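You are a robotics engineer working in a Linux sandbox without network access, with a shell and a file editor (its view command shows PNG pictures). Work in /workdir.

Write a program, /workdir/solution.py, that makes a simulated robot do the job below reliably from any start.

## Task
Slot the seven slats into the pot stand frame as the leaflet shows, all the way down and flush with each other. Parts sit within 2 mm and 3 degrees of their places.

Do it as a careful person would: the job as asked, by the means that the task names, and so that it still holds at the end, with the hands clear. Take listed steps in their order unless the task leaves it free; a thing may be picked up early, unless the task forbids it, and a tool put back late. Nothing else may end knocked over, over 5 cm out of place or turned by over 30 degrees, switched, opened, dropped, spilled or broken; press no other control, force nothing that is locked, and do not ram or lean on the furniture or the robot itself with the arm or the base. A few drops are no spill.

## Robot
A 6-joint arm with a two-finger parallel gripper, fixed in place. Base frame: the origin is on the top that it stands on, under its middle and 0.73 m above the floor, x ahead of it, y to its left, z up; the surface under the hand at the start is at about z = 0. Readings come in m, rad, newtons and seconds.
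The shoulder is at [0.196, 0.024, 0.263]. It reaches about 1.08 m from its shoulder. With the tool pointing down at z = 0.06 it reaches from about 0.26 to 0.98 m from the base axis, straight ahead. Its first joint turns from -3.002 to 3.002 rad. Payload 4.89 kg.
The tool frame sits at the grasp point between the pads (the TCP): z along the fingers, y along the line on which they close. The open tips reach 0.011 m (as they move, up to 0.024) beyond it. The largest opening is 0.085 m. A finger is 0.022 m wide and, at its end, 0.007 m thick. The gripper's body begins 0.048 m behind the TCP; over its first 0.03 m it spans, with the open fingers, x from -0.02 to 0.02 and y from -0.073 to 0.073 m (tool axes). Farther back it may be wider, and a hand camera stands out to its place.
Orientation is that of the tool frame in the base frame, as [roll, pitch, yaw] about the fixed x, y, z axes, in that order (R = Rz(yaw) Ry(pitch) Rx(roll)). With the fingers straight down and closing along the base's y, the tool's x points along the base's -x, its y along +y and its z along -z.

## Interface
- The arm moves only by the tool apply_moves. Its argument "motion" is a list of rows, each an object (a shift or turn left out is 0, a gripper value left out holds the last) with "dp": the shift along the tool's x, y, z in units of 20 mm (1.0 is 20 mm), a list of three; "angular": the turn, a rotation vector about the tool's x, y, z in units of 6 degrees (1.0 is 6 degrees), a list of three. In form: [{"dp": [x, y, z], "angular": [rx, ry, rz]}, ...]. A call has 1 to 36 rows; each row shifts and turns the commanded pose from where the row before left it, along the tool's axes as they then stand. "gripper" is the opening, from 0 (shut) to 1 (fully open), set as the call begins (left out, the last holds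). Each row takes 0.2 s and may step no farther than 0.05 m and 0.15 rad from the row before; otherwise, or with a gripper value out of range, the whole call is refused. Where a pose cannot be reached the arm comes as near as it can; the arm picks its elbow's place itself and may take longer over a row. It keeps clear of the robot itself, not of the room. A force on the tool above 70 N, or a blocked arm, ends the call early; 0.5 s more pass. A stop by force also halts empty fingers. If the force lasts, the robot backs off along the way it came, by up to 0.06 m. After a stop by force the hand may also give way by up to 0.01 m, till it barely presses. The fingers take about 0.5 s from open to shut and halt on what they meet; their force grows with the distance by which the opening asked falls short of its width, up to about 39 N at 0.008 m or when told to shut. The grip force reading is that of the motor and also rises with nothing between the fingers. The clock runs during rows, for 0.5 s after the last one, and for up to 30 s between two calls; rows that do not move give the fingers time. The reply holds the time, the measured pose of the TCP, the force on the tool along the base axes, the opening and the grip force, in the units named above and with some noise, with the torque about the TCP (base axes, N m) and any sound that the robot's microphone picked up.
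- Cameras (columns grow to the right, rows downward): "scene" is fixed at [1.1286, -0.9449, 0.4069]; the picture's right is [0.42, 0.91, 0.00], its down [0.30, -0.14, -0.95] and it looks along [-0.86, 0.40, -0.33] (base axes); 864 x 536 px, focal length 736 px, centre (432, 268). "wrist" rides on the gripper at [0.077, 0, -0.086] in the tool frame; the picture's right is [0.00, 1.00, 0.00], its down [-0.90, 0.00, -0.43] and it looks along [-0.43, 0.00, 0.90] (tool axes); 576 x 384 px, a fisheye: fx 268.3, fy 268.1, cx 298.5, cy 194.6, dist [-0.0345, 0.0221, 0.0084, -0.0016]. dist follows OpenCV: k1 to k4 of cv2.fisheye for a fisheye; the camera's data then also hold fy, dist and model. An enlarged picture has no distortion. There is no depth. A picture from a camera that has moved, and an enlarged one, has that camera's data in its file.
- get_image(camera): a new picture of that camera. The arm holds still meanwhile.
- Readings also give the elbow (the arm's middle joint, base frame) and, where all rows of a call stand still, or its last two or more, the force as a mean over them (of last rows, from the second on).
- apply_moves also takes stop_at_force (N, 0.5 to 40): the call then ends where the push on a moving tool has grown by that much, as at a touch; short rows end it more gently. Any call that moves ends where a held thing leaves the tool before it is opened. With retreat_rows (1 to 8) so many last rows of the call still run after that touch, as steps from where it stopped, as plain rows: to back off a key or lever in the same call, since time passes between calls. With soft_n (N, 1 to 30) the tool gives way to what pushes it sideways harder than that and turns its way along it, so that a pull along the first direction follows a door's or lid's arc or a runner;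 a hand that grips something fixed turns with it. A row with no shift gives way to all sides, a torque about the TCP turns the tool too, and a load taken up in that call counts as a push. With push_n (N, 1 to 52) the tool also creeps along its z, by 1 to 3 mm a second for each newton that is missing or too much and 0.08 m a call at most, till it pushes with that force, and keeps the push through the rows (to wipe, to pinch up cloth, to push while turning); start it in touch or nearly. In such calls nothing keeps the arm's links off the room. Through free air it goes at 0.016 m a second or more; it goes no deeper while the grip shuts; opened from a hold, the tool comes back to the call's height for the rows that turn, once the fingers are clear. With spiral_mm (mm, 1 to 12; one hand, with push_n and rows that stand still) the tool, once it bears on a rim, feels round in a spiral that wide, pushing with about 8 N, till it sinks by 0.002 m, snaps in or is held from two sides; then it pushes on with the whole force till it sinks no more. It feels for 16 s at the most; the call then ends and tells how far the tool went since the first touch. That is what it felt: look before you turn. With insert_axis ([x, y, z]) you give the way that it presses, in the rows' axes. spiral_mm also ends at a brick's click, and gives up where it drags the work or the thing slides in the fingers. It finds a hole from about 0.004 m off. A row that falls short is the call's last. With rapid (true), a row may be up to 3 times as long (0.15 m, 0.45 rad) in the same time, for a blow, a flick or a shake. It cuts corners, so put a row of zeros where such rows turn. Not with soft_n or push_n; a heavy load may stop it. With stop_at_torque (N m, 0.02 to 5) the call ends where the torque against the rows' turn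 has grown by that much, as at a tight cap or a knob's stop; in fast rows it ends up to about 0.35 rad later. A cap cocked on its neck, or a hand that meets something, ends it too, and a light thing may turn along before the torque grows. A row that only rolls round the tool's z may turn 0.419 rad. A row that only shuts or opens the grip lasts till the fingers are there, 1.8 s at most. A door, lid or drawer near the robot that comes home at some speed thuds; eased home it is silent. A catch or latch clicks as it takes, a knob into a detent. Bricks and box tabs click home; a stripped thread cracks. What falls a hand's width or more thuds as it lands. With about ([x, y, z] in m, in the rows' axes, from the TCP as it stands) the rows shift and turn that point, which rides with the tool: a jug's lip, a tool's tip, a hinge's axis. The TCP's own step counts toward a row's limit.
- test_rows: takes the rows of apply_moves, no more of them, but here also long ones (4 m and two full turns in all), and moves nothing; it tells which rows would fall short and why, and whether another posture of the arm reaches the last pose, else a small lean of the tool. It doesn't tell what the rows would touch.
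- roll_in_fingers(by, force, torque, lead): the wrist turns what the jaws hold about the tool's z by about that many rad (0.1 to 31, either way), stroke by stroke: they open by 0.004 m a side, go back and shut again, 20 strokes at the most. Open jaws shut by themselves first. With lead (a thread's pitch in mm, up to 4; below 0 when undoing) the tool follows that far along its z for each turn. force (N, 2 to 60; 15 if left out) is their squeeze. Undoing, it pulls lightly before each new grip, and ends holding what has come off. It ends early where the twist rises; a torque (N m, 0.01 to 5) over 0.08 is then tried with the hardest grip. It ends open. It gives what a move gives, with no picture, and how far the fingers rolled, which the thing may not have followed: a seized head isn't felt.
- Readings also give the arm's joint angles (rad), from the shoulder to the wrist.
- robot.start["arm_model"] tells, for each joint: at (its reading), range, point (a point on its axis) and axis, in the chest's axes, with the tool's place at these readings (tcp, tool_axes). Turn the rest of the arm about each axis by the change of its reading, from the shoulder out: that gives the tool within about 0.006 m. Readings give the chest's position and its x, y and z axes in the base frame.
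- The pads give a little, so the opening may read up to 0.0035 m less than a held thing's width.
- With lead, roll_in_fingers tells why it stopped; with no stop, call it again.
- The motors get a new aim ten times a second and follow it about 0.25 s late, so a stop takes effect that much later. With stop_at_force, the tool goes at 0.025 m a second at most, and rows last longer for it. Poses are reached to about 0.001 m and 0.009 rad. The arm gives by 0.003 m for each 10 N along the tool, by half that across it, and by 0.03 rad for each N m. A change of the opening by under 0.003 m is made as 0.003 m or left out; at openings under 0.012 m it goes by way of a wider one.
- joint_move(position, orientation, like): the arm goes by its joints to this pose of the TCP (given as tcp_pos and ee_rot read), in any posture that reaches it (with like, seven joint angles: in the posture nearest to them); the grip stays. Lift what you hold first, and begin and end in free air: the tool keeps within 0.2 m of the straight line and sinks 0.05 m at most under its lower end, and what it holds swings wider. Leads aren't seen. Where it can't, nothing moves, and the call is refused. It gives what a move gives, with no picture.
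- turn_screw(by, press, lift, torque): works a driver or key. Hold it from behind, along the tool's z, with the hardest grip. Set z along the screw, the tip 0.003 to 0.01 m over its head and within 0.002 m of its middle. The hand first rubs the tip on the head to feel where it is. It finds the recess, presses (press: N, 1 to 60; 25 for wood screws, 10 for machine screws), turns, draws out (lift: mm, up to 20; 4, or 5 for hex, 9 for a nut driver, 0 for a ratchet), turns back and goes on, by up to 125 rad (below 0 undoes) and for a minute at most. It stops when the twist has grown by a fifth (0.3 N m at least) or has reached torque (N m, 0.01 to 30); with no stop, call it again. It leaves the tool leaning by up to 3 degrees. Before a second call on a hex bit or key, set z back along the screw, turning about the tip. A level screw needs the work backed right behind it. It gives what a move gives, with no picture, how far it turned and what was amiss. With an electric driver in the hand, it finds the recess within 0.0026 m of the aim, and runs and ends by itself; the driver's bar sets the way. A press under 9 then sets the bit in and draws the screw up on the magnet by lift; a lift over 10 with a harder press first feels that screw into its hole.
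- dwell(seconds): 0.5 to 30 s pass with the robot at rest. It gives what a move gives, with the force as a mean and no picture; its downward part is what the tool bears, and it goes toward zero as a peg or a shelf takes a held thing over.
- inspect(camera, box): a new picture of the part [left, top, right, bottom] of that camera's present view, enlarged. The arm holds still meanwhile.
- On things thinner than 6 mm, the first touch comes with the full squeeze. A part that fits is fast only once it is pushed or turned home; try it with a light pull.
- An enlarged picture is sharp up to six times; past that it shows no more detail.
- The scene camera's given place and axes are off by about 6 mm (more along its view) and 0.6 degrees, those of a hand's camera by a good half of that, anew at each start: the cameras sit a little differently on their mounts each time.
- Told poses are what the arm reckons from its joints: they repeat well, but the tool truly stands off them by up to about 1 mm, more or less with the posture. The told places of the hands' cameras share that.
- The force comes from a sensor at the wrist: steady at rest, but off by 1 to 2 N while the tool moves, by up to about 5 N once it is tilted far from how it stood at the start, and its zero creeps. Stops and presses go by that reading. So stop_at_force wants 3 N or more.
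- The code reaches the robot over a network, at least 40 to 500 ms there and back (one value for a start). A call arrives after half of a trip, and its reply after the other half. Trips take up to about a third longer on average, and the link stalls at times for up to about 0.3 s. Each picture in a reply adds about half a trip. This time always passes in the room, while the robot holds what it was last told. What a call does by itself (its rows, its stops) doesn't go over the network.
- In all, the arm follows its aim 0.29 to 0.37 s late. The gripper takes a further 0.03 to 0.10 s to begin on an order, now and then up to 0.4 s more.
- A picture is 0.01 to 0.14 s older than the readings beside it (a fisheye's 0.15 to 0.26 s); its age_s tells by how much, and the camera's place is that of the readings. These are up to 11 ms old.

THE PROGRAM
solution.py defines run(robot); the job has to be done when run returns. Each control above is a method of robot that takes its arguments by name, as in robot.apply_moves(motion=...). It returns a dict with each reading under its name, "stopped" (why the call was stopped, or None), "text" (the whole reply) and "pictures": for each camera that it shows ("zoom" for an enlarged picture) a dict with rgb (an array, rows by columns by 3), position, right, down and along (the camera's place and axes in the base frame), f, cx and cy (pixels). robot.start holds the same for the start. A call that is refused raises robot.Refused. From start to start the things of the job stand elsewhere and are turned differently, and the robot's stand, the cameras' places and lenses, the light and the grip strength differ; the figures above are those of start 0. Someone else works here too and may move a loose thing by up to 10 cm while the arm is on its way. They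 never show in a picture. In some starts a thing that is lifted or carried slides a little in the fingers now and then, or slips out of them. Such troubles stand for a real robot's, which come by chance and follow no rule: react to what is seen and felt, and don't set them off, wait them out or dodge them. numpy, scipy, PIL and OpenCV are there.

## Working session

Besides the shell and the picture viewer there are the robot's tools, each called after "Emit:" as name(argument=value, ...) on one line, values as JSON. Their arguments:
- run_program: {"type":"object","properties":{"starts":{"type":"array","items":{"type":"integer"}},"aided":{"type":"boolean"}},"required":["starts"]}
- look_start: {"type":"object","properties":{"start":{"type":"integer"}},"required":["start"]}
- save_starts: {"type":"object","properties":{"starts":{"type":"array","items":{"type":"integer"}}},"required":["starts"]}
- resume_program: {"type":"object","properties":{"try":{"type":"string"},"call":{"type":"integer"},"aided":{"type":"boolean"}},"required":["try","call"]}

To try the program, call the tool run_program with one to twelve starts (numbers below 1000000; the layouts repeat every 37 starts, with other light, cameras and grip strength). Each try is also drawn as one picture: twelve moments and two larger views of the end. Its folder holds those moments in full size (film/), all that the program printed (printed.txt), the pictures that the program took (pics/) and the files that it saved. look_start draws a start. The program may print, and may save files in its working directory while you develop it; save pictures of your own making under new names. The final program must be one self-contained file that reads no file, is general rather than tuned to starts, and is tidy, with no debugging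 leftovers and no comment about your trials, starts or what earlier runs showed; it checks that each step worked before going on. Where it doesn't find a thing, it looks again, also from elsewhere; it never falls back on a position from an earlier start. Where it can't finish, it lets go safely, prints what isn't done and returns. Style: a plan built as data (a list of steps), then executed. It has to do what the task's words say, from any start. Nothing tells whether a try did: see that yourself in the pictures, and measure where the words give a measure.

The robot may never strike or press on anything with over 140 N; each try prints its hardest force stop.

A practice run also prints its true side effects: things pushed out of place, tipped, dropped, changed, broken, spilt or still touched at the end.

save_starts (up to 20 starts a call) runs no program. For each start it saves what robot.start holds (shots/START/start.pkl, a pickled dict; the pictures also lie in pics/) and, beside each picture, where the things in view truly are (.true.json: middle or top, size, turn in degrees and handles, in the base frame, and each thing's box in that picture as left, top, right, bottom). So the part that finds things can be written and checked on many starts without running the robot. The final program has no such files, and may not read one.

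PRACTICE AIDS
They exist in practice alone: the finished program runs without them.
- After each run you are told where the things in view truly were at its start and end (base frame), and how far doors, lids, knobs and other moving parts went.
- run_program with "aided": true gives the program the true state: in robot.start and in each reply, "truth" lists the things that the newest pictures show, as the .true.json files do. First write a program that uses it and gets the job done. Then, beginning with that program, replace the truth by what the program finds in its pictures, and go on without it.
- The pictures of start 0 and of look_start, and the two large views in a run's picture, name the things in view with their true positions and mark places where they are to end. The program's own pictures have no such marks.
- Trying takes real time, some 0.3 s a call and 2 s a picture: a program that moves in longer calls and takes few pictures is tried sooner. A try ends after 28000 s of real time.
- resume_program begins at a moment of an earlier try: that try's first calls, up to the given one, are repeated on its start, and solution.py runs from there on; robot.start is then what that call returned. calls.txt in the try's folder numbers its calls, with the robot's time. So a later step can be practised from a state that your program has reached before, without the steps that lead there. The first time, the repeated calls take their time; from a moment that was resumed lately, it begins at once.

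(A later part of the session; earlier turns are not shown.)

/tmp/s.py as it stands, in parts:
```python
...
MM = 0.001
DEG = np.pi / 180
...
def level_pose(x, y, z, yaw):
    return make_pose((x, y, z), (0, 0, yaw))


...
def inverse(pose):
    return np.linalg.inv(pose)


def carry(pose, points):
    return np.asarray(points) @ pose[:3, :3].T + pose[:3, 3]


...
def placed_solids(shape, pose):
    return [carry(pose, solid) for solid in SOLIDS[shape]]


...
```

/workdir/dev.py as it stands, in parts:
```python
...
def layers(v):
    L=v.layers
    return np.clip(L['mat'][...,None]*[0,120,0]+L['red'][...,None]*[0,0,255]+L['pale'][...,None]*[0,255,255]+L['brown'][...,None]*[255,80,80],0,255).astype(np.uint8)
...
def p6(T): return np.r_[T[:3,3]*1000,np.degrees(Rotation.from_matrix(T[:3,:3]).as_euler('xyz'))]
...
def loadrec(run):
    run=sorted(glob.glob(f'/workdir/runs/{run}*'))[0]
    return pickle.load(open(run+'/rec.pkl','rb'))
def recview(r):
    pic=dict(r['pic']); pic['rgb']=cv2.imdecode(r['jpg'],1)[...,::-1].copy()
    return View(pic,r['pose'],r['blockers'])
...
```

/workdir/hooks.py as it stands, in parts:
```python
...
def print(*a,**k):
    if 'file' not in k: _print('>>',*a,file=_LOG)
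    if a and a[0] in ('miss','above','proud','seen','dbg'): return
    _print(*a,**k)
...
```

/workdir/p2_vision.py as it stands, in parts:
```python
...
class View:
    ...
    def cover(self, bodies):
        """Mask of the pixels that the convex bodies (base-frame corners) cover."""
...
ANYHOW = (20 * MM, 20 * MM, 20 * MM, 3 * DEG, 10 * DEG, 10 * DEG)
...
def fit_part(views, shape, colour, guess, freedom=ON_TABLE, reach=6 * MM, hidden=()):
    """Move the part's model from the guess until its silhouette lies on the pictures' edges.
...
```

```bash
cd /workdir && cat hooks.py dev.py
```

```text
# ---- development hooks (not in the final file)
import pickle, sys, traceback
np.set_printoptions(suppress=True,precision=2,linewidth=200)
_LOG=open('log.txt','w'); _REC=[]
def _log(*a): print(*a,file=_LOG); _LOG.flush()
def _p6(T): return np.r_[T[:3,3]*1000,np.degrees(Rotation.from_matrix(T[:3,:3]).as_euler('xyz'))]
_print=print
def print(*a,**k):
    if 'file' not in k: _print('>>',*a,file=_LOG)
    if a and a[0] in ('miss','above','proud','seen','dbg'): return
    _print(*a,**k)
def _who(n=2): return sys._getframe(n).f_code.co_name
_N=[0]
_move=Hand.move
def move(self,*g,**k):
    try: ok=_move(self,*g,**k)
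    except Trouble:
        _log(f"  #{_CALL[0]} SLIP",_who(),_who(3),_p6(self.pose),self.reading['stopped']); raise
    r=self.reading; _N[0]+=1
    e=''
    if g: d=inverse(g[-1])@self.pose; e=np.r_[d[:3,3]*1000,turn_of(d)/DEG]
    t=r['text'].split('\n'); extra=[x[:90] for x in t if not any(x.startswith(w) for w in ('clock','tcp_pos','ee_rot','ft_force','moment','width','finger_force','joint','elbow','chest','mean'))]; extra=[x for x in extra if not x.startswith('stopped in row') or 'force on' not in x]
    _log(f"  #{_CALL[0]} {r['clock']:.1f} {_who(3) if _who() in ('go','toward','set_opening') else _who()} z={r['tcp_pos'][2]*1000:.1f} lean={np.linalg.norm(lean_of(self.pose))/DEG:.0f} err",e,'F',r['ft_force'],'M',r['moment'],'w',round(r['width']*1000,1),'' if ok else 'NOT-THERE',extra or '')
    return ok
Hand.move=move
_vi=View.__init__
def vi(self,picture,pose,blockers=()):
    _vi(self,picture,pose,blockers); self.n=len(_REC)
    pic={k:v for k,v in picture.items() if k!='rgb'}
    _REC.append(dict(pic=pic,jpg=cv2.imencode('.png',np.asarray(picture['rgb'])[...,::-1])[1],pose=pose,blockers=blockers,fits=[],who=_who(3)))
View.__init__=vi
_look=Hand.look
def look(self,box=None):
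    v=_look(self,box); _REC[v.n].update(tool=self.pose,opening=self.opening,who=_who(),truth=_TRUTH[0]); _log('  view',v.n,_who(),_who(3)); return v
Hand.look=look
_fit=fit_part
def fit_part(views,shape,colour,guess,*a,**k):
    f=_fit(views,shape,colour,guess,*a,**k)
    for v in views: _REC[v.n]['fits'].append((shape,colour,guess,a,k,f.pose,f.support))
    _log('    fit',_who(),shape,colour,'sup %.2f'%f.support,f.sides,'n',sum(len(e.points) for e in f.edges),'at',_p6(f.pose),'chg',_p6(inverse(guess)@f.pose))
    return f
_fm=fit_mount
def fit_mount(views,frame):
    m,f=_fm(views,frame); _log('  mount',_p6(m),'frame',_p6(f))
    for v in views: _REC[v.n]['pose']=v.pose
    return m,f
_sp=slat_places
def slat_places(top,size,colour,*a,**k):
    o=_sp(top,size,colour,*a,**k); _log('    places',size,colour,[(round(s,2),*[int(x) for x in _p6(p)[[0,1,5]]]) for s,p in o]); return o
class _Spy:
    def __init__(s,r): s.r=r; s.start=r.start; s.Refused=r.Refused; s.last={}; s.calls=0
    def __getattr__(s,n):
        f=getattr(s.r,n)
        def g(**k):
            o=f(**k); s.calls+=1; _CALL[0]=s.calls
            if n=='test_rows': _log('  test',o['text'][:200])
            if n in('inspect','get_image'):
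                _TRUTH[0]=o.get('truth')
                for t in (o.get('truth') or []):
                    if 'slat' in t['name'] or 'frame' in t['name']:
                        key=(t['name'],tuple(t['centre']),t['yaw'],t['tilt'])
                        if key not in s.last: _log('      TRUE',t['name'],[round(x*1000) for x in t['centre']],t['yaw'],t['tilt'],t['foot_top_z'])
                        s.last[key]=1
            return o
        return g
_CALL=[0]; _TRUTH=[None]
def _wrap(name,show):
    f=getattr(Job,name)
    def g(self,*a,**k):
        _log('=',name,*[_p6(x) if isinstance(x,np.ndarray) and x.shape==(4,4) else x for x in a],k or '')
        o=f(self,*a,**k); _log('= ->',name,show(self,o)); return o
    setattr(Job,name,g)
_wrap('press',lambda s,o:'proud %.1f'%(o/MM))
for _n in ('look_closely','find_clearing'): _wrap(_n,lambda s,o:None if o is None else _p6(o))
for _n in ('pick','turn_over','drag_clear','insert','place'): _wrap(_n,lambda s,o:o)
_wrap('grasp_points',lambda s,o:np.array(o)/MM)
_wd=Hand.slide
def _slide(self,*a): _wd(self,*a); _log('  slide',_p6(self.pose),self.reading['ft_force'],self.reading['stopped'])
Hand.slide=_slide
_run=run
def run(robot):
    try: _run(_Spy(robot))
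    except Exception: _log(traceback.format_exc()); raise
    finally: pickle.dump(_REC,open('rec.pkl','wb'))
import pickle,json,glob,os,sys,time
import numpy as np
np.set_printoptions(suppress=True,precision=2,linewidth=200)
for f in sorted(glob.glob('/workdir/p[0-9]_*.py')): exec(compile(open(f).read(),f,'exec'))
def draw(view,fits,k=1):
    im=cv2.resize(view.rgb[...,::-1].astype(np.uint8),None,fx=k,fy=k,interpolation=cv2.INTER_CUBIC)
    for shape,fit in fits:
        pts,_=outline(view,shape,fit.pose,())
        if len(pts):
            for p in (view.project(carry(fit.pose,pts))+.5)*k-.5: cv2.circle(im,tuple(np.round(p*16).astype(int)),8,(0,255,255),-1,shift=4)
        for e in fit.edges:
            if e.view is view and len(e.points):
                er=edge_errors(e,fit.pose)
                for p,r in zip((e.pixels+.5)*k-.5,er): cv2.circle(im,tuple(np.round(p*16).astype(int)),10,(255,0,0) if abs(r)<1.3 else (255,0,255),-1,shift=4)
    return im
def layers(v):
    L=v.layers
    return np.clip(L['mat'][...,None]*[0,120,0]+L['red'][...,None]*[0,0,255]+L['pale'][...,None]*[0,255,255]+L['brown'][...,None]*[255,80,80],0,255).astype(np.uint8)
def mosaic(ims,n,name='/workdir/viz/a.png',s=1):
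    h=max(i.shape[0] for i in ims); w=max(i.shape[1] for i in ims)
    ims=[cv2.copyMakeBorder(i,0,h-i.shape[0],0,w-i.shape[1],0) for i in ims]
    while len(ims)%n: ims.append(np.zeros_like(ims[0]))
    o=np.vstack([np.hstack(ims[i:i+n]) for i in range(0,len(ims),n)])
    cv2.imwrite(name,o if s==1 else cv2.resize(o,None,fx=s,fy=s,interpolation=cv2.INTER_AREA))
def p6(T): return np.r_[T[:3,3]*1000,np.degrees(Rotation.from_matrix(T[:3,:3]).as_euler('xyz'))]
def loadpic(path):
    d=json.load(open(path.replace('.png','.json'))); d['rgb']=cv2.imread(path)[...,::-1].copy(); return d
def loadrec(run):
    run=sorted(glob.glob(f'/workdir/runs/{run}*'))[0]
    return pickle.load(open(run+'/rec.pkl','rb'))
def recview(r):
    pic=dict(r['pic']); pic['rgb']=cv2.imdecode(r['jpg'],1)[...,::-1].copy()
    return View(pic,r['pose'],r['blockers'])
def refit(r,v=None):
    v=v or recview(r)
    return v,[(s,fit_part([v],s,c,g,*a,**k)) for s,c,g,a,k,_,_ in r['fits']]
```

```bash
cd /workdir && ls shots/0 shots/0/pics && python3 -c "
import json
d=json.load(open('shots/0/pics/000_scene.true.json'))
print(json.dumps(d)[:3500])
" && cat t20.py && ls runs | tail -30
```

```text
shots/0:
pics
start.pkl

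shots/0/pics:
000_scene.json
000_scene.png
000_scene.true.json
000_wrist.json
000_wrist.png
000_wrist.true.json
{"time_s": 0.0, "things": [{"name": "pot stand frame", "centre": [0.314, -0.728, 0.01], "size": [0.188, 0.152, 0.02], "yaw": 131.0, "tilt": 0, "foot_top_z": [0.0, 0.02], "box": [217, 306, 404, 401]}, {"name": "long pale slat", "centre": [0.449, -0.855, 0.01], "size": [0.163, 0.012, 0.02], "yaw": -141.0, "tilt": 0, "foot_top_z": [0.0, 0.02], "box": [170, 395, 304, 454]}, {"name": "long red slat", "centre": [0.463, -0.767, 0.01], "size": [0.163, 0.012, 0.02], "yaw": -141.0, "tilt": 0, "foot_top_z": [0.0, 0.02], "box": [255, 384, 391, 439]}, {"name": "long pale slat", "centre": [0.5, -0.878, 0.01], "size": [0.163, 0.012, 0.02], "yaw": -136.0, "tilt": 0, "foot_top_z": [0.0, 0.02], "box": [147, 427, 299, 485]}, {"name": "short red slat", "centre": [0.205, -0.599, 0.01], "size": [0.127, 0.012, 0.02], "yaw": 34.0, "tilt": 0, "foot_top_z": [0.0, 0.02], "box": [343, 287, 420, 318]}, {"name": "short pale slat", "centre": [0.172, -0.481, 0.01], "size": [0.127, 0.012, 0.02], "yaw": 140.0, "tilt": 0, "foot_top_z": [0.0, 0.02], "box": [430, 263, 457, 303]}, {"name": "short pale slat", "centre": [0.278, -0.401, 0.01], "size": [0.127, 0.012, 0.02], "yaw": -51.0, "tilt": 0, "foot_top_z": [0.0, 0.02], "box": [505, 277, 542, 319]}, {"name": "short red slat", "centre": [0.394, -0.578, 0.01], "size": [0.127, 0.012, 0.02], "yaw": 87.0, "tilt": 0, "foot_top_z": [0.0, 0.02], "box": [403, 334, 500, 369]}, {"name": "yellow network plug", "centre": [0.099, -0.458, 0.007], "size": [0.016, 0.014, 0.051], "yaw": -135.0, "tilt": 90, "foot_top_z": [0.0, 0.014], "box": [429, 261, 444, 275]}, {"name": "blue network plug", "centre": [0.181, -0.362, 0.007], "size": [0.016, 0.014, 0.051], "yaw": -135.0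, "tilt": 90, "foot_top_z": [0.0, 0.014], "box": [506, 267, 520, 282]}, {"name": "pot stand leaflet", "centre": [0.115, -0.842, 0.133], "size": [0.42, 0.193, 0.265], "yaw": 136.0, "tilt": 0, "foot_top_z": [0.0, 0.265], "box": [13, 106, 326, 394]}, {"name": "black round plug", "centre": [0.075, -0.316, 0.007], "size": [0.016, 0.014, 0.048], "yaw": -135.0, "tilt": 90, "foot_top_z": [0.0, 0.014], "box": [498, 246, 511, 258]}]}
from dev import *
ims=[]
for a in sys.argv[1:]:
    run,n,*k=a.split(':'); r=loadrec(run)[int(n)]; v=recview(r)
    fs=[r['fits'][int(i)] for i in k]
    f=[(s,Fit(p,sup,None,[find_edges(v,s,c,p,0,kw.get('hidden',()))])) for s,c,g,aa,kw,p,sup in fs]
    K=float(os.environ.get('K',1.2))
    ims+= [draw(v,f,K),cv2.resize(layers(v),None,fx=K,fy=K)]
mosaic(ims,int(os.environ.get('N',2)))
011_start2
012_start0
013_start0
014_start0
015_start0
016_start0
016_start2
016_start4
016_start5
016_start6
016_start7
016_start8
016_start9
017_start10
017_start11
017_start12
017_start14
017_start15
017_start16
017_start17
017_start18
017_start19
017_start20
017_start21
017_start27
018_start21
019_start11
019_start17
019_start18
019_start21
```

```bash
cd /workdir && cat > t23.py <<'E'
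from dev import *
import collections
names=collections.Counter()
out=[]
for s in range(37):
    th=json.load(open(f'shots/{s}/pics/000_scene.true.json'))['things']
    try: th+=[t for t in json.load(open(f'shots/{s}/pics/000_wrist.true.json'))['things'] if not any(t['centre']==u['centre'] for u in th)]
    except Exception as e: pass
    for t in th: names[t['name']]+=1
    tall=[t for t in th if t['foot_top_z'][1]>0.04]
    fr=[t for t in th if 'frame' in t['name']]
    res=[]
    for t in th:
        if 'slat' in t['name'] or 'frame' in t['name']:
            for u in tall:
                P=level_pose(*u['centre'],u['yaw']*DEG)
                q=carry(inverse(P),t['centre'])
                d=np.linalg.norm(np.maximum(np.abs(q[:2])-np.array(u['size'][:2])/2,0))
                res.append((round(d*1000),t['name'],u['name'],u['foot_top_z'][1]))
    res.sort()
    print(s,len([t for t in th if 'slat' in t['name']]),res[:3])
print(names)
E
python3 t23.py
```

```text
0 7 [(124, 'pot stand frame', 'pot stand leaflet', 0.265), (132, 'long pale slat', 'pot stand leaflet', 0.265), (141, 'short red slat', 'pot stand leaflet', 0.265)]
1 7 []
2 7 []
3 7 []
4 7 []
5 7 []
6 7 []
7 7 []
8 7 [(197, 'short red slat', 'wiring chart', 0.265), (292, 'short pale slat', 'wiring chart', 0.265), (382, 'short pale slat', 'wiring chart', 0.265)]
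9 7 [(91, 'short pale slat', 'pot stand leaflet', 0.265), (138, 'long red slat', 'pot stand leaflet', 0.265), (140, 'pot stand frame', 'pot stand leaflet', 0.265)]
10 7 []
11 7 []
12 7 [(68, 'short pale slat', 'pot stand leaflet', 0.265), (173, 'long pale slat', 'pot stand leaflet', 0.265), (176, 'pot stand frame', 'pot stand leaflet', 0.265)]
13 7 []
14 7 []
15 7 [(69, 'short pale slat', 'pot stand leaflet', 0.265), (103, 'long pale slat', 'pot stand leaflet', 0.265), (132, 'long red slat', 'pot stand leaflet', 0.265)]
16 7 [(140, 'short red slat', 'wiring chart', 0.265), (236, 'short red slat', 'wiring chart', 0.265), (281, 'short pale slat', 'wiring chart', 0.265)]
17 7 []
18 7 [(88, 'short red slat', 'pot stand leaflet', 0.265), (170, 'pot stand frame', 'pot stand leaflet', 0.265), (183, 'long pale slat', 'pot stand leaflet', 0.265)]
19 7 [(125, 'pot stand frame', 'pot stand leaflet', 0.265), (140, 'short pale slat', 'pot stand leaflet', 0.265), (190, 'long pale slat', 'pot stand leaflet', 0.265)]
20 7 []
21 7 [(124, 'long pale slat', 'pot stand leaflet', 0.265), (149, 'long pale slat', 'pot stand leaflet', 0.265), (156, 'pot stand frame', 'pot stand leaflet', 0.265)]
22 7 [(102, 'long red slat', 'pot stand leaflet', 0.265), (113, 'pot stand frame', 'pot stand leaflet', 0.265), (125, 'long pale slat', 'pot stand leaflet', 0.265)]
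23 7 [(57, 'short pale slat', 'pot stand leaflet', 0.265), (116, 'pot stand frame', 'pot stand leaflet', 0.265), (122, 'short pale slat', 'pot stand leaflet', 0.265)]
24 7 []
25 7 [(139, 'pot stand frame', 'pot stand leaflet', 0.265), (144, 'long pale slat', 'pot stand leaflet', 0.265), (158, 'long red slat', 'pot stand leaflet', 0.265)]
26 7 []
27 7 []
28 7 []
29 7 []
30 7 []
31 7 []
32 7 []
33 7 [(138, 'pot stand frame', 'pot stand leaflet', 0.265), (186, 'long pale slat', 'pot stand leaflet', 0.265), (212, 'long red slat', 'pot stand leaflet', 0.265)]
34 7 [(160, 'long pale slat', 'pot stand leaflet', 0.265), (172, 'long red slat', 'pot stand leaflet', 0.265), (176, 'short red slat', 'pot stand leaflet', 0.265)]
35 7 []
36 7 []
Counter({'long pale slat': 74, 'short red slat': 74, 'short pale slat': 74, 'pot stand frame': 37, 'long red slat': 37, 'blue network plug': 27, 'yellow network plug': 18, 'black round plug': 18, 'white usb plug': 13, 'pot stand leaflet': 12, 'wiring chart': 11})
```

```bash
cd /workdir && cat > t24.py <<'E'
from dev import *
def overlap(views,shape,colour,pose):
    return sum(np.sum(v.clear*v.cover(placed_solids(shape,pose))*(2*v.layers[colour]-1)) for v in views)
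for run in sys.argv[1:]:
    R=loadrec(run); print(run)
    for n,r in enumerate(R):
        if r['who']!='look_along': continue
        v=recview(r)
        for i in range(0,len(r['fits']),4):
            g=r['fits'][i:i+4]
            two=g[0][3][0]==ANYHOW
            if two and (n+1<len(R) and R[n+1]['who']=='look_along' and any(np.allclose(g[0][5],f[5]) for f in R[n+1]['fits'])): continue
            vs=[recview(R[n-1]),v] if two else [v]
            o=np.array([overlap(vs,f[0],f[1],f[5]) for f in g]); s=np.array([f[6] for f in g])
            tr=[t for t in (r['truth'] or []) if 'slat' in t['name']]
            t=min(tr,key=lambda t:np.linalg.norm(np.array(t['centre'])[:2]-g[0][5][:2,3])) if tr else None
            print(n,two,g[0][:2],s,o/o.max(),'' if s.argmax()==o.argmax() else 'DIFF',t and (t['tilt'],t['foot_top_z']))
E
python3 t24.py 019_start11 019_start17 019_start18 019_start21 018_start21
```

```text
019_start11
9 False ('long', 'red') [0.96 0.62 0.73 0.47] [1.   0.53 0.93 0.45]  (0, [0.0, 0.02])
16 False ('long', 'red') [0.71 0.55 0.55 0.37] [1.   0.8  0.88 0.82]  (0, [0.02, 0.04])
17 True ('long', 'red') [0.87 0.57 0.81 0.53] [1.   0.56 0.95 0.52]  (0, [0.02, 0.04])
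17 True ('long', 'red') [0.88 0.57 0.81 0.53] [1.   0.56 0.95 0.53]  (0, [0.02, 0.04])
20 True ('long', 'red') [0.83 0.53 0.84 0.58] [1.   0.4  0.99 0.32] DIFF (0, [0.0, 0.02])
20 True ('long', 'red') [0.84 0.54 0.84 0.58] [1.   0.4  0.99 0.33] DIFF (0, [0.0, 0.02])
22 True ('long', 'red') [0.59 0.86 0.55 0.69] [0.82 1.   0.81 0.76]  (90, [0.0, 0.012])
22 True ('long', 'red') [0.59 0.86 0.55 0.69] [0.82 1.   0.82 0.76]  (90, [0.0, 0.012])
24 True ('long', 'red') [0.87 0.54 0.86 0.58] [1.   0.4  0.97 0.34]  (0, [0.0, 0.02])
24 True ('long', 'red') [0.87 0.54 0.86 0.58] [1.   0.4  0.97 0.34]  (0, [0.0, 0.02])
28 False ('long', 'pale') [0.94 0.63 0.74 0.49] [1.   0.74 0.93 0.69]  (0, [0.0, 0.02])
32 False ('long', 'pale') [0.96 0.63 0.74 0.49] [1.   0.74 0.93 0.69]  (0, [0.0, 0.02])
39 True ('long', 'pale') [0.42 0.73 0.57 0.98] [0.7  0.8  0.72 1.  ]  (90, [0.0, 0.012])
39 True ('long', 'pale') [0.42 0.72 0.42 0.98] [0.7  0.8  0.73 1.  ]  (90, [0.0, 0.012])
42 True ('long', 'pale') [0.56 0.71 0.63 0.97] [0.68 0.81 0.76 1.  ]  (90, [0.0, 0.012])
42 True ('long', 'pale') [0.55 0.71 0.47 0.97] [0.68 0.81 0.7  1.  ]  (90, [0.0, 0.012])
44 True ('long', 'pale') [0.94 0.58 0.89 0.57] [1.   0.62 0.95 0.56]  (0, [0.0, 0.02])
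44 True ('long', 'pale') [0.94 0.57 0.88 0.57] [1.   0.62 0.95 0.56]  (0, [0.0, 0.02])
44 True ('long', 'pale') [0.94 0.57 0.89 0.58] [1.   0.62 0.95 0.56]  (0, [0.0, 0.02])
48 False ('short', 'pale') [0.96 0.44 0.7  0.59] [1.   0.67 0.94 0.69]  (0, [0.0, 0.02])
55 True ('short', 'pale') [0.93 0.53 0.76 0.61] [1.   0.68 0.9  0.59]  (0, [0.0, 0.02])
55 True ('short', 'pale') [0.93 0.52 0.72 0.61] [1.   0.68 0.91 0.59]  (0, [0.0, 0.02])
55 True ('short', 'pale') [0.93 0.53 0.74 0.61] [1.   0.68 0.9  0.6 ]  (0, [0.0, 0.02])
60 False ('short', 'pale') [0.98 0.46 0.72 0.59] [1.   0.75 0.96 0.79]  (0, [0.0, 0.02])
64 False ('short', 'red') [0.99 0.67 0.71 0.47] [1.   0.55 0.89 0.42]  (0, [0.0, 0.02])
68 False ('short', 'red') [0.88 0.67 0.42 0.44] [1.   0.5  0.99 0.35]  (0, [0.0, 0.02])
019_start17
9 False ('long', 'red') [0.97 0.62 0.75 0.47] [1.   0.47 0.96 0.42]  (0, [0.0, 0.02])
15 False ('long', 'red') [0.98 0.62 0.73 0.47] [1.   0.44 0.95 0.38]  (0, [0.0, 0.02])
19 False ('long', 'pale') [0.97 0.62 0.73 0.49] [1.   0.71 0.93 0.66]  (0, [0.0, 0.02])
23 False ('long', 'pale') [0.97 0.61 0.74 0.49] [1.   0.72 0.93 0.67]  (0, [0.0, 0.02])
27 False ('short', 'pale') [0.97 0.62 0.74 0.46] [1.   0.75 0.93 0.69]  (0, [0.0, 0.02])
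31 False ('short', 'pale') [0.96 0.45 0.73 0.61] [1.   0.69 0.93 0.78]  (0, [0.0, 0.02])
35 False ('short', 'red') [0.94 0.65 0.58 0.45] [1.   0.54 0.93 0.41]  (0, [0.0, 0.02])
39 False ('short', 'red') [0.96 0.67 0.37 0.47] [1.   0.56 0.97 0.38]  (0, [0.0, 0.02])
019_start18
9 False ('long', 'red') [0.97 0.62 0.73 0.48] [1.   0.48 0.95 0.44]  (0, [0.0, 0.02])
13 False ('long', 'pale') [0.95 0.61 0.74 0.49] [1.   0.72 0.94 0.67]  (0, [0.0, 0.02])
17 False ('long', 'pale') [0.96 0.64 0.75 0.5 ] [1.   0.73 0.93 0.69]  (0, [0.0, 0.02])
21 False ('short', 'pale') [0.98 0.45 0.73 0.62] [1.   0.7  0.92 0.76]  (0, [0.0, 0.02])
25 False ('short', 'pale') [0.97 0.46 0.71 0.64] [1.   0.69 0.92 0.76]  (0, [0.0, 0.02])
29 False ('short', 'red') [0.99 0.42 0.33 0.65] [1.   0.4  0.95 0.56]  (0, [0.0, 0.02])
33 False ('short', 'red') [0.97 0.64 0.58 0.44] [1.   0.54 0.94 0.41]  (0, [0.0, 0.02])
42 True ('short', 'red') [0.9  0.52 0.71 0.57] [1.   0.61 0.94 0.6 ]  (1, [0.017, 0.04])
42 True ('short', 'red') [0.9  0.52 0.65 0.57] [1.   0.61 0.95 0.6 ]  (1, [0.017, 0.04])
45 True ('short', 'red') [0.97 0.61 0.67 0.54] [1.   0.37 0.81 0.41]  (0, [0.0, 0.02])
45 True ('short', 'red') [0.97 0.62 0.76 0.54] [1.   0.37 0.92 0.41]  (0, [0.0, 0.02])
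45 True ('short', 'red') [0.97 0.62 0.74 0.54] [1.   0.37 0.68 0.41]  (0, [0.0, 0.02])
53 True ('short', 'red') [0.88 0.5  0.67 0.54] [1.   0.61 0.92 0.59]  (1, [0.017, 0.04])
53 True ('short', 'red') [0.88 0.49 0.67 0.55] [1.   0.61 0.95 0.59]  (1, [0.017, 0.04])
56 True ('short', 'red') [0.97 0.62 0.68 0.55] [1.   0.37 0.81 0.4 ]  (0, [0.0, 0.02])
56 True ('short', 'red') [0.97 0.62 0.75 0.55] [1.   0.37 0.91 0.4 ]  (0, [0.0, 0.02])
56 True ('short', 'red') [0.97 0.62 0.74 0.55] [1.   0.37 0.66 0.4 ]  (0, [0.0, 0.02])
019_start21
9 False ('long', 'red') [0.93 0.6  0.74 0.47] [1.   0.51 0.94 0.46]  (0, [0.0, 0.02])
13 False ('long', 'pale') [0.96 0.63 0.74 0.49] [1.   0.72 0.93 0.67]  (0, [0.0, 0.02])
17 False ('long', 'pale') [0.98 0.62 0.74 0.49] [1.   0.71 0.92 0.67]  (0, [0.0, 0.02])
21 False ('short', 'pale') [0.97 0.45 0.72 0.59] [1.   0.68 0.94 0.75]  (0, [0.0, 0.02])
25 False ('short', 'pale') [0.97 0.44 0.73 0.63] [1.   0.69 0.92 0.76]  (0, [0.0, 0.02])
29 False ('short', 'red') [0.92 0.63 0.38 0.42] [1.   0.54 0.96 0.4 ]  (0, [0.0, 0.02])
33 False ('short', 'red') [0.93 0.64 0.41 0.46] [1.   0.56 0.93 0.42]  (0, [0.0, 0.02])Traceback (most recent call last):
  File "/workdir/t24.py", line 5, in <module>
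    R=loadrec(run); print(run)
  File "/workdir/dev.py", line 30, in loadrec
    return pickle.load(open(run+'/rec.pkl','rb'))
                       ~~~~^^^^^^^^^^^^^^^^^^^^^
FileNotFoundError: [Errno 2] No such file or directory: '/workdir/runs/018_start21/rec.pkl'
```

```bash
cd /workdir && K=0.9 N=4 python3 t20.py 019_start11:19:0 019_start11:20:0 019_start11:23:0 019_start11:24:0
```

```text
(no output)
```

View /workdir/viz/a.png

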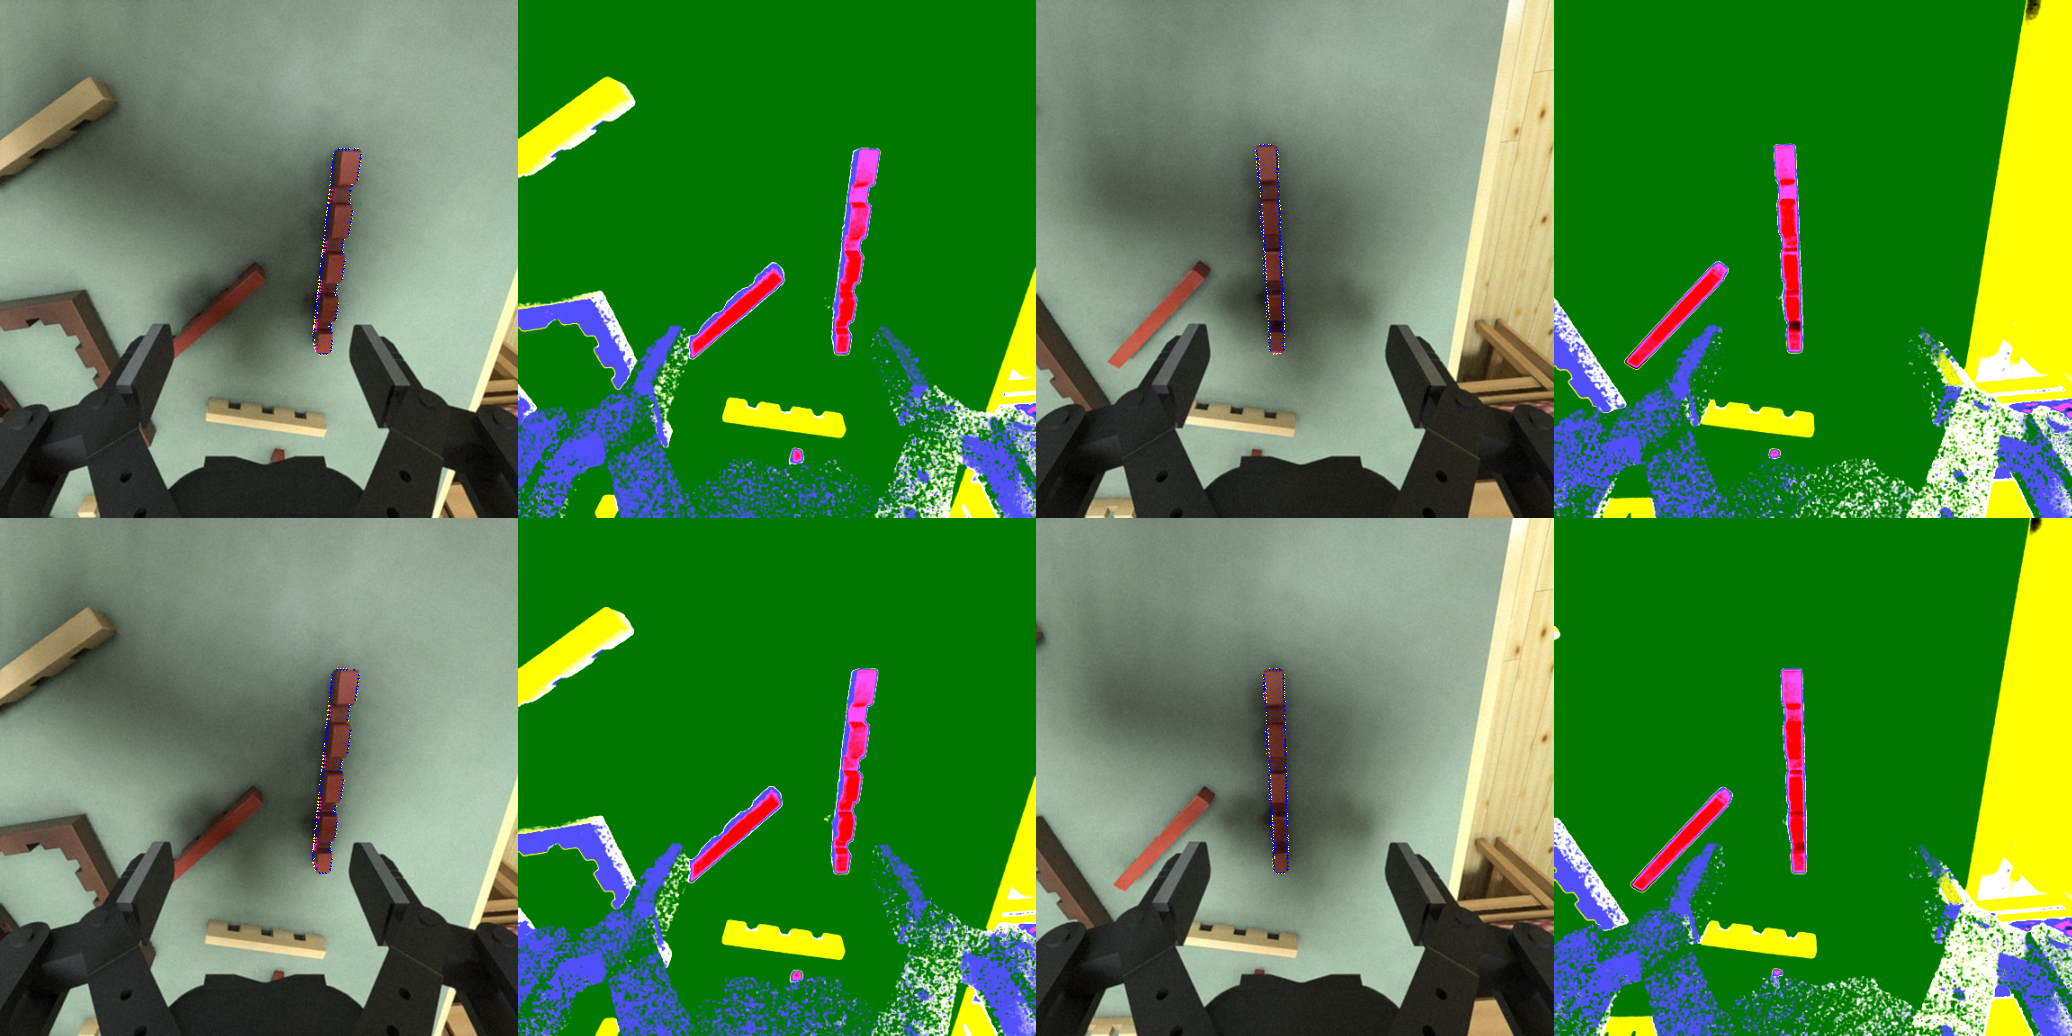

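```bash
cd /workdir && cat > t25.py <<'E'
from dev import *
for run in sys.argv[1:]:
    R=loadrec(run); print(run)
    for n,r in enumerate(R):
        if r['who'] not in('look_along','pick'): continue
        v=recview(r)
        for i in range(0,len(r['fits']),4):
            g=r['fits'][i:i+4]
            if g[0][1]!='red': continue
            two=len(g[0][3])>0 and g[0][3][0]==ANYHOW
            if two and (n+1<len(R) and R[n+1]['who']=='look_along' and any(np.allclose(g[0][5],f[5]) for f in R[n+1]['fits'])): continue
            vs=[recview(R[n-1]),v] if two else [v]
            s=np.array([f[6] for f in g])
            new=[fit_part(vs,f[0],f[1],f[2],*f[3],**f[4]) for f in g]
            k=s.argmax()
            one=np.array([fit_part(vs[:1],f[0],f[1],nf.pose,reach=2*MM).support for f,nf in zip(g,new)]) if two else ''
            print(n,r['who'],two,g[0][:2],s,np.array([f.support for f in new]),one,p6(inverse(g[k][5])@new[k].pose))
E
python3 t25.py 019_start11 019_start17 019_start18 019_start21
```

```text
019_start11
9 look_along False ('long', 'red') [0.96 0.62 0.73 0.47] [0.96 0.62 0.73 0.47]  [-0.  0.  0.  0.  0.  0.]
10 pick False ('long', 'red') [0.99] [0.99]  [-0.   -0.   -0.01  0.    0.    0.  ]
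16 look_along False ('long', 'red') [0.71 0.55 0.55 0.37] [0.72 0.55 0.6  0.43]  [-0.    0.01  0.03  0.    0.    0.  ]
17 look_along True ('long', 'red') [0.87 0.57 0.81 0.53] [0.9  0.58 0.86 0.58] [0.95 0.67 0.74 0.51] [ 0.01  0.    0.04  0.07 -0.01  0.01]
17 look_along True ('long', 'red') [0.88 0.57 0.81 0.53] [0.9  0.59 0.86 0.58] [0.95 0.67 0.74 0.51] [ 0.01  0.    0.03  0.07 -0.01  0.01]
18 pick False ('long', 'red') [0.98] [0.97]  [ 0.    0.   -0.03 -0.    0.    0.03]
20 look_along True ('long', 'red') [0.83 0.53 0.84 0.58] [0.84 0.55 0.84 0.58] [0.89 0.57 0.73 0.49] [ 0.    0.   -0.01 -0.01 -0.   -0.  ]
20 look_along True ('long', 'red') [0.84 0.54 0.84 0.58] [0.84 0.54 0.84 0.58] [0.88 0.57 0.73 0.49] [ 0.    0.   -0.01 -0.01 -0.   -0.  ]
22 look_along True ('long', 'red') [0.59 0.86 0.55 0.69] [0.59 0.85 0.55 0.69] [0.72 0.76 0.64 0.61] [ 0.01  0.06  0.   -0.07  0.   -0.03]
22 look_along True ('long', 'red') [0.59 0.86 0.55 0.69] [0.59 0.87 0.55 0.69] [0.72 0.8  0.64 0.61] [-0.    0.   -0.    0.07  0.   -0.03]
24 look_along True ('long', 'red') [0.87 0.54 0.86 0.58] [0.87 0.54 0.86 0.58] [0.87 0.59 0.75 0.48] [ 0.  0.  0. -0.  0. -0.]
24 look_along True ('long', 'red') [0.87 0.54 0.86 0.58] [0.87 0.54 0.85 0.58] [0.88 0.59 0.75 0.49] [-0. -0.  0.  0.  0.  0.]
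25 pick False ('long', 'red') [1.] [1.]  [-0.  0. -0.  0.  0. -0.]
64 look_along False ('short', 'red') [0.99 0.67 0.71 0.47] [0.99 0.67 0.71 0.47]  [ 0.    0.    0.01  0.    0.   -0.  ]
65 pick False ('short', 'red') [0.98] [0.98]  [ 0.  0.  0.  0.  0. -0.]
68 look_along False ('short', 'red') [0.88 0.67 0.42 0.44] [0.88 0.67 0.42 0.44]  [-0. -0.  0.  0.  0. -0.]
69 pick False ('short', 'red') [0.98] [0.98]  [ 0.  0.  0.  0.  0. -0.]
019_start17
9 look_along False ('long', 'red') [0.97 0.62 0.75 0.47] [0.97 0.62 0.76 0.47]  [ 0.    0.    0.01  0.    0.   -0.  ]
10 pick False ('long', 'red') [0.] [0.]  [0. 0. 0. 0. 0. 0.]
15 look_along False ('long', 'red') [0.98 0.62 0.73 0.47] [0.98 0.62 0.73 0.47]  [ 0. -0. -0.  0.  0. -0.]
16 pick False ('long', 'red') [1.] [1.]  [ 0.  0.  0.  0.  0. -0.]
35 look_along False ('short', 'red') [0.94 0.65 0.58 0.45] [0.94 0.65 0.58 0.45]  [-0.   -0.    0.02  0.    0.    0.  ]
36 pick False ('short', 'red') [1.] [1.]  [ 0. -0.  0.  0.  0.  0.]
39 look_along False ('short', 'red') [0.96 0.67 0.37 0.47] [0.96 0.67 0.37 0.47]  [ 0. -0.  0.  0.  0.  0.]
40 pick False ('short', 'red') [1.01] [1.01]  [-0.  0. -0.  0.  0.  0.]
019_start18
9 look_along False ('long', 'red') [0.97 0.62 0.73 0.48] [0.97 0.62 0.73 0.49]  [-0. -0. -0.  0.  0. -0.]
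10 pick False ('long', 'red') [1.] [1.]  [-0. -0. -0.  0.  0.  0.]
29 look_along False ('short', 'red') [0.99 0.42 0.33 0.65] [0.98 0.42 0.35 0.66]  [ 0.01  0.    0.02  0.    0.   -0.01]
30 pick False ('short', 'red') [0.98] [0.98]  [ 0. -0.  0.  0.  0.  0.]
33 look_along False ('short', 'red') [0.97 0.64 0.58 0.44] [0.97 0.65 0.58 0.44]  [ 0.  0.  0.  0.  0. -0.]
34 pick False ('short', 'red') [1.] [1.]  [ 0.  0.  0.  0.  0. -0.]
42 look_along True ('short', 'red') [0.9  0.52 0.71 0.57] [0.92 0.53 0.66 0.58] [0.85 0.39 0.58 0.58] [-0.01  0.02 -0.02  0.13  0.02  0.  ]
42 look_along True ('short', 'red') [0.9  0.52 0.65 0.57] [0.92 0.52 0.66 0.58] [0.84 0.39 0.6  0.58] [-0.02  0.02 -0.02  0.13  0.02  0.  ]
43 pick False ('short', 'red') [0.93] [0.93]  [-0.01 -0.   -0.   -0.    0.   -0.  ]
45 look_along True ('short', 'red') [0.97 0.61 0.67 0.54] [0.97 0.62 0.68 0.54] [0.95 0.65 0.35 0.5 ] [-0. -0. -0. -0.  0. -0.]
45 look_along True ('short', 'red') [0.97 0.62 0.76 0.54] [0.97 0.61 0.76 0.54] [0.95 0.65 0.72 0.5 ] [ 0. -0. -0. -0.  0. -0.]
45 look_along True ('short', 'red') [0.97 0.62 0.74 0.54] [0.97 0.62 0.74 0.54] [0.95 0.65 0.56 0.52] [-0.  0.  0.  0.  0. -0.]
46 pick False ('short', 'red') [0.99] [0.99]  [ 0. -0.  0.  0.  0.  0.]
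53 look_along True ('short', 'red') [0.88 0.5  0.67 0.54] [0.92 0.49 0.68 0.59] [0.83 0.4  0.61 0.6 ] [ 0.12 -0.03  0.12 -0.1   0.04 -0.01]
53 look_along True ('short', 'red') [0.88 0.49 0.67 0.55] [0.92 0.5  0.67 0.59] [0.83 0.4  0.61 0.6 ] [ 0.11 -0.03  0.12 -0.11  0.05 -0.01]
54 pick False ('short', 'red') [0.94] [0.95]  [ 0.14 -0.    0.12  0.    0.   -0.  ]
56 look_along True ('short', 'red') [0.97 0.62 0.68 0.55] [0.97 0.62 0.68 0.55] [0.93 0.64 0.36 0.54] [-0.    0.   -0.01  0.   -0.01 -0.  ]
56 look_along True ('short', 'red') [0.97 0.62 0.75 0.55] [0.97 0.62 0.75 0.55] [0.93 0.63 0.69 0.54] [-0.    0.   -0.    0.01 -0.   -0.  ]
56 look_along True ('short', 'red') [0.97 0.62 0.74 0.55] [0.97 0.62 0.74 0.55] [0.93 0.64 0.54 0.54] [ 0.  0. -0.  0. -0.  0.]
57 pick False ('short', 'red') [0.99] [0.99]  [0. 0. 0. 0. 0. 0.]
019_start21
9 look_along False ('long', 'red') [0.93 0.6  0.74 0.47] [0.94 0.59 0.74 0.48]  [ 0.   -0.   -0.01  0.    0.    0.  ]
10 pick False ('long', 'red') [1.] [1.]  [-0.   -0.01 -0.02  0.    0.    0.01]
29 look_along False ('short', 'red') [0.92 0.63 0.38 0.42] [0.92 0.63 0.39 0.42]  [-0. -0. -0.  0.  0. -0.]
30 pick False ('short', 'red') [1.] [1.]  [-0. -0.  0.  0.  0.  0.]
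33 look_along False ('short', 'red') [0.93 0.64 0.41 0.46] [0.93 0.64 0.41 0.46]  [0. 0. 0. 0. 0. 0.]
34 pick False ('short', 'red') [1.] [1.]  [ 0.  0.  0.  0.  0. -0.]
```

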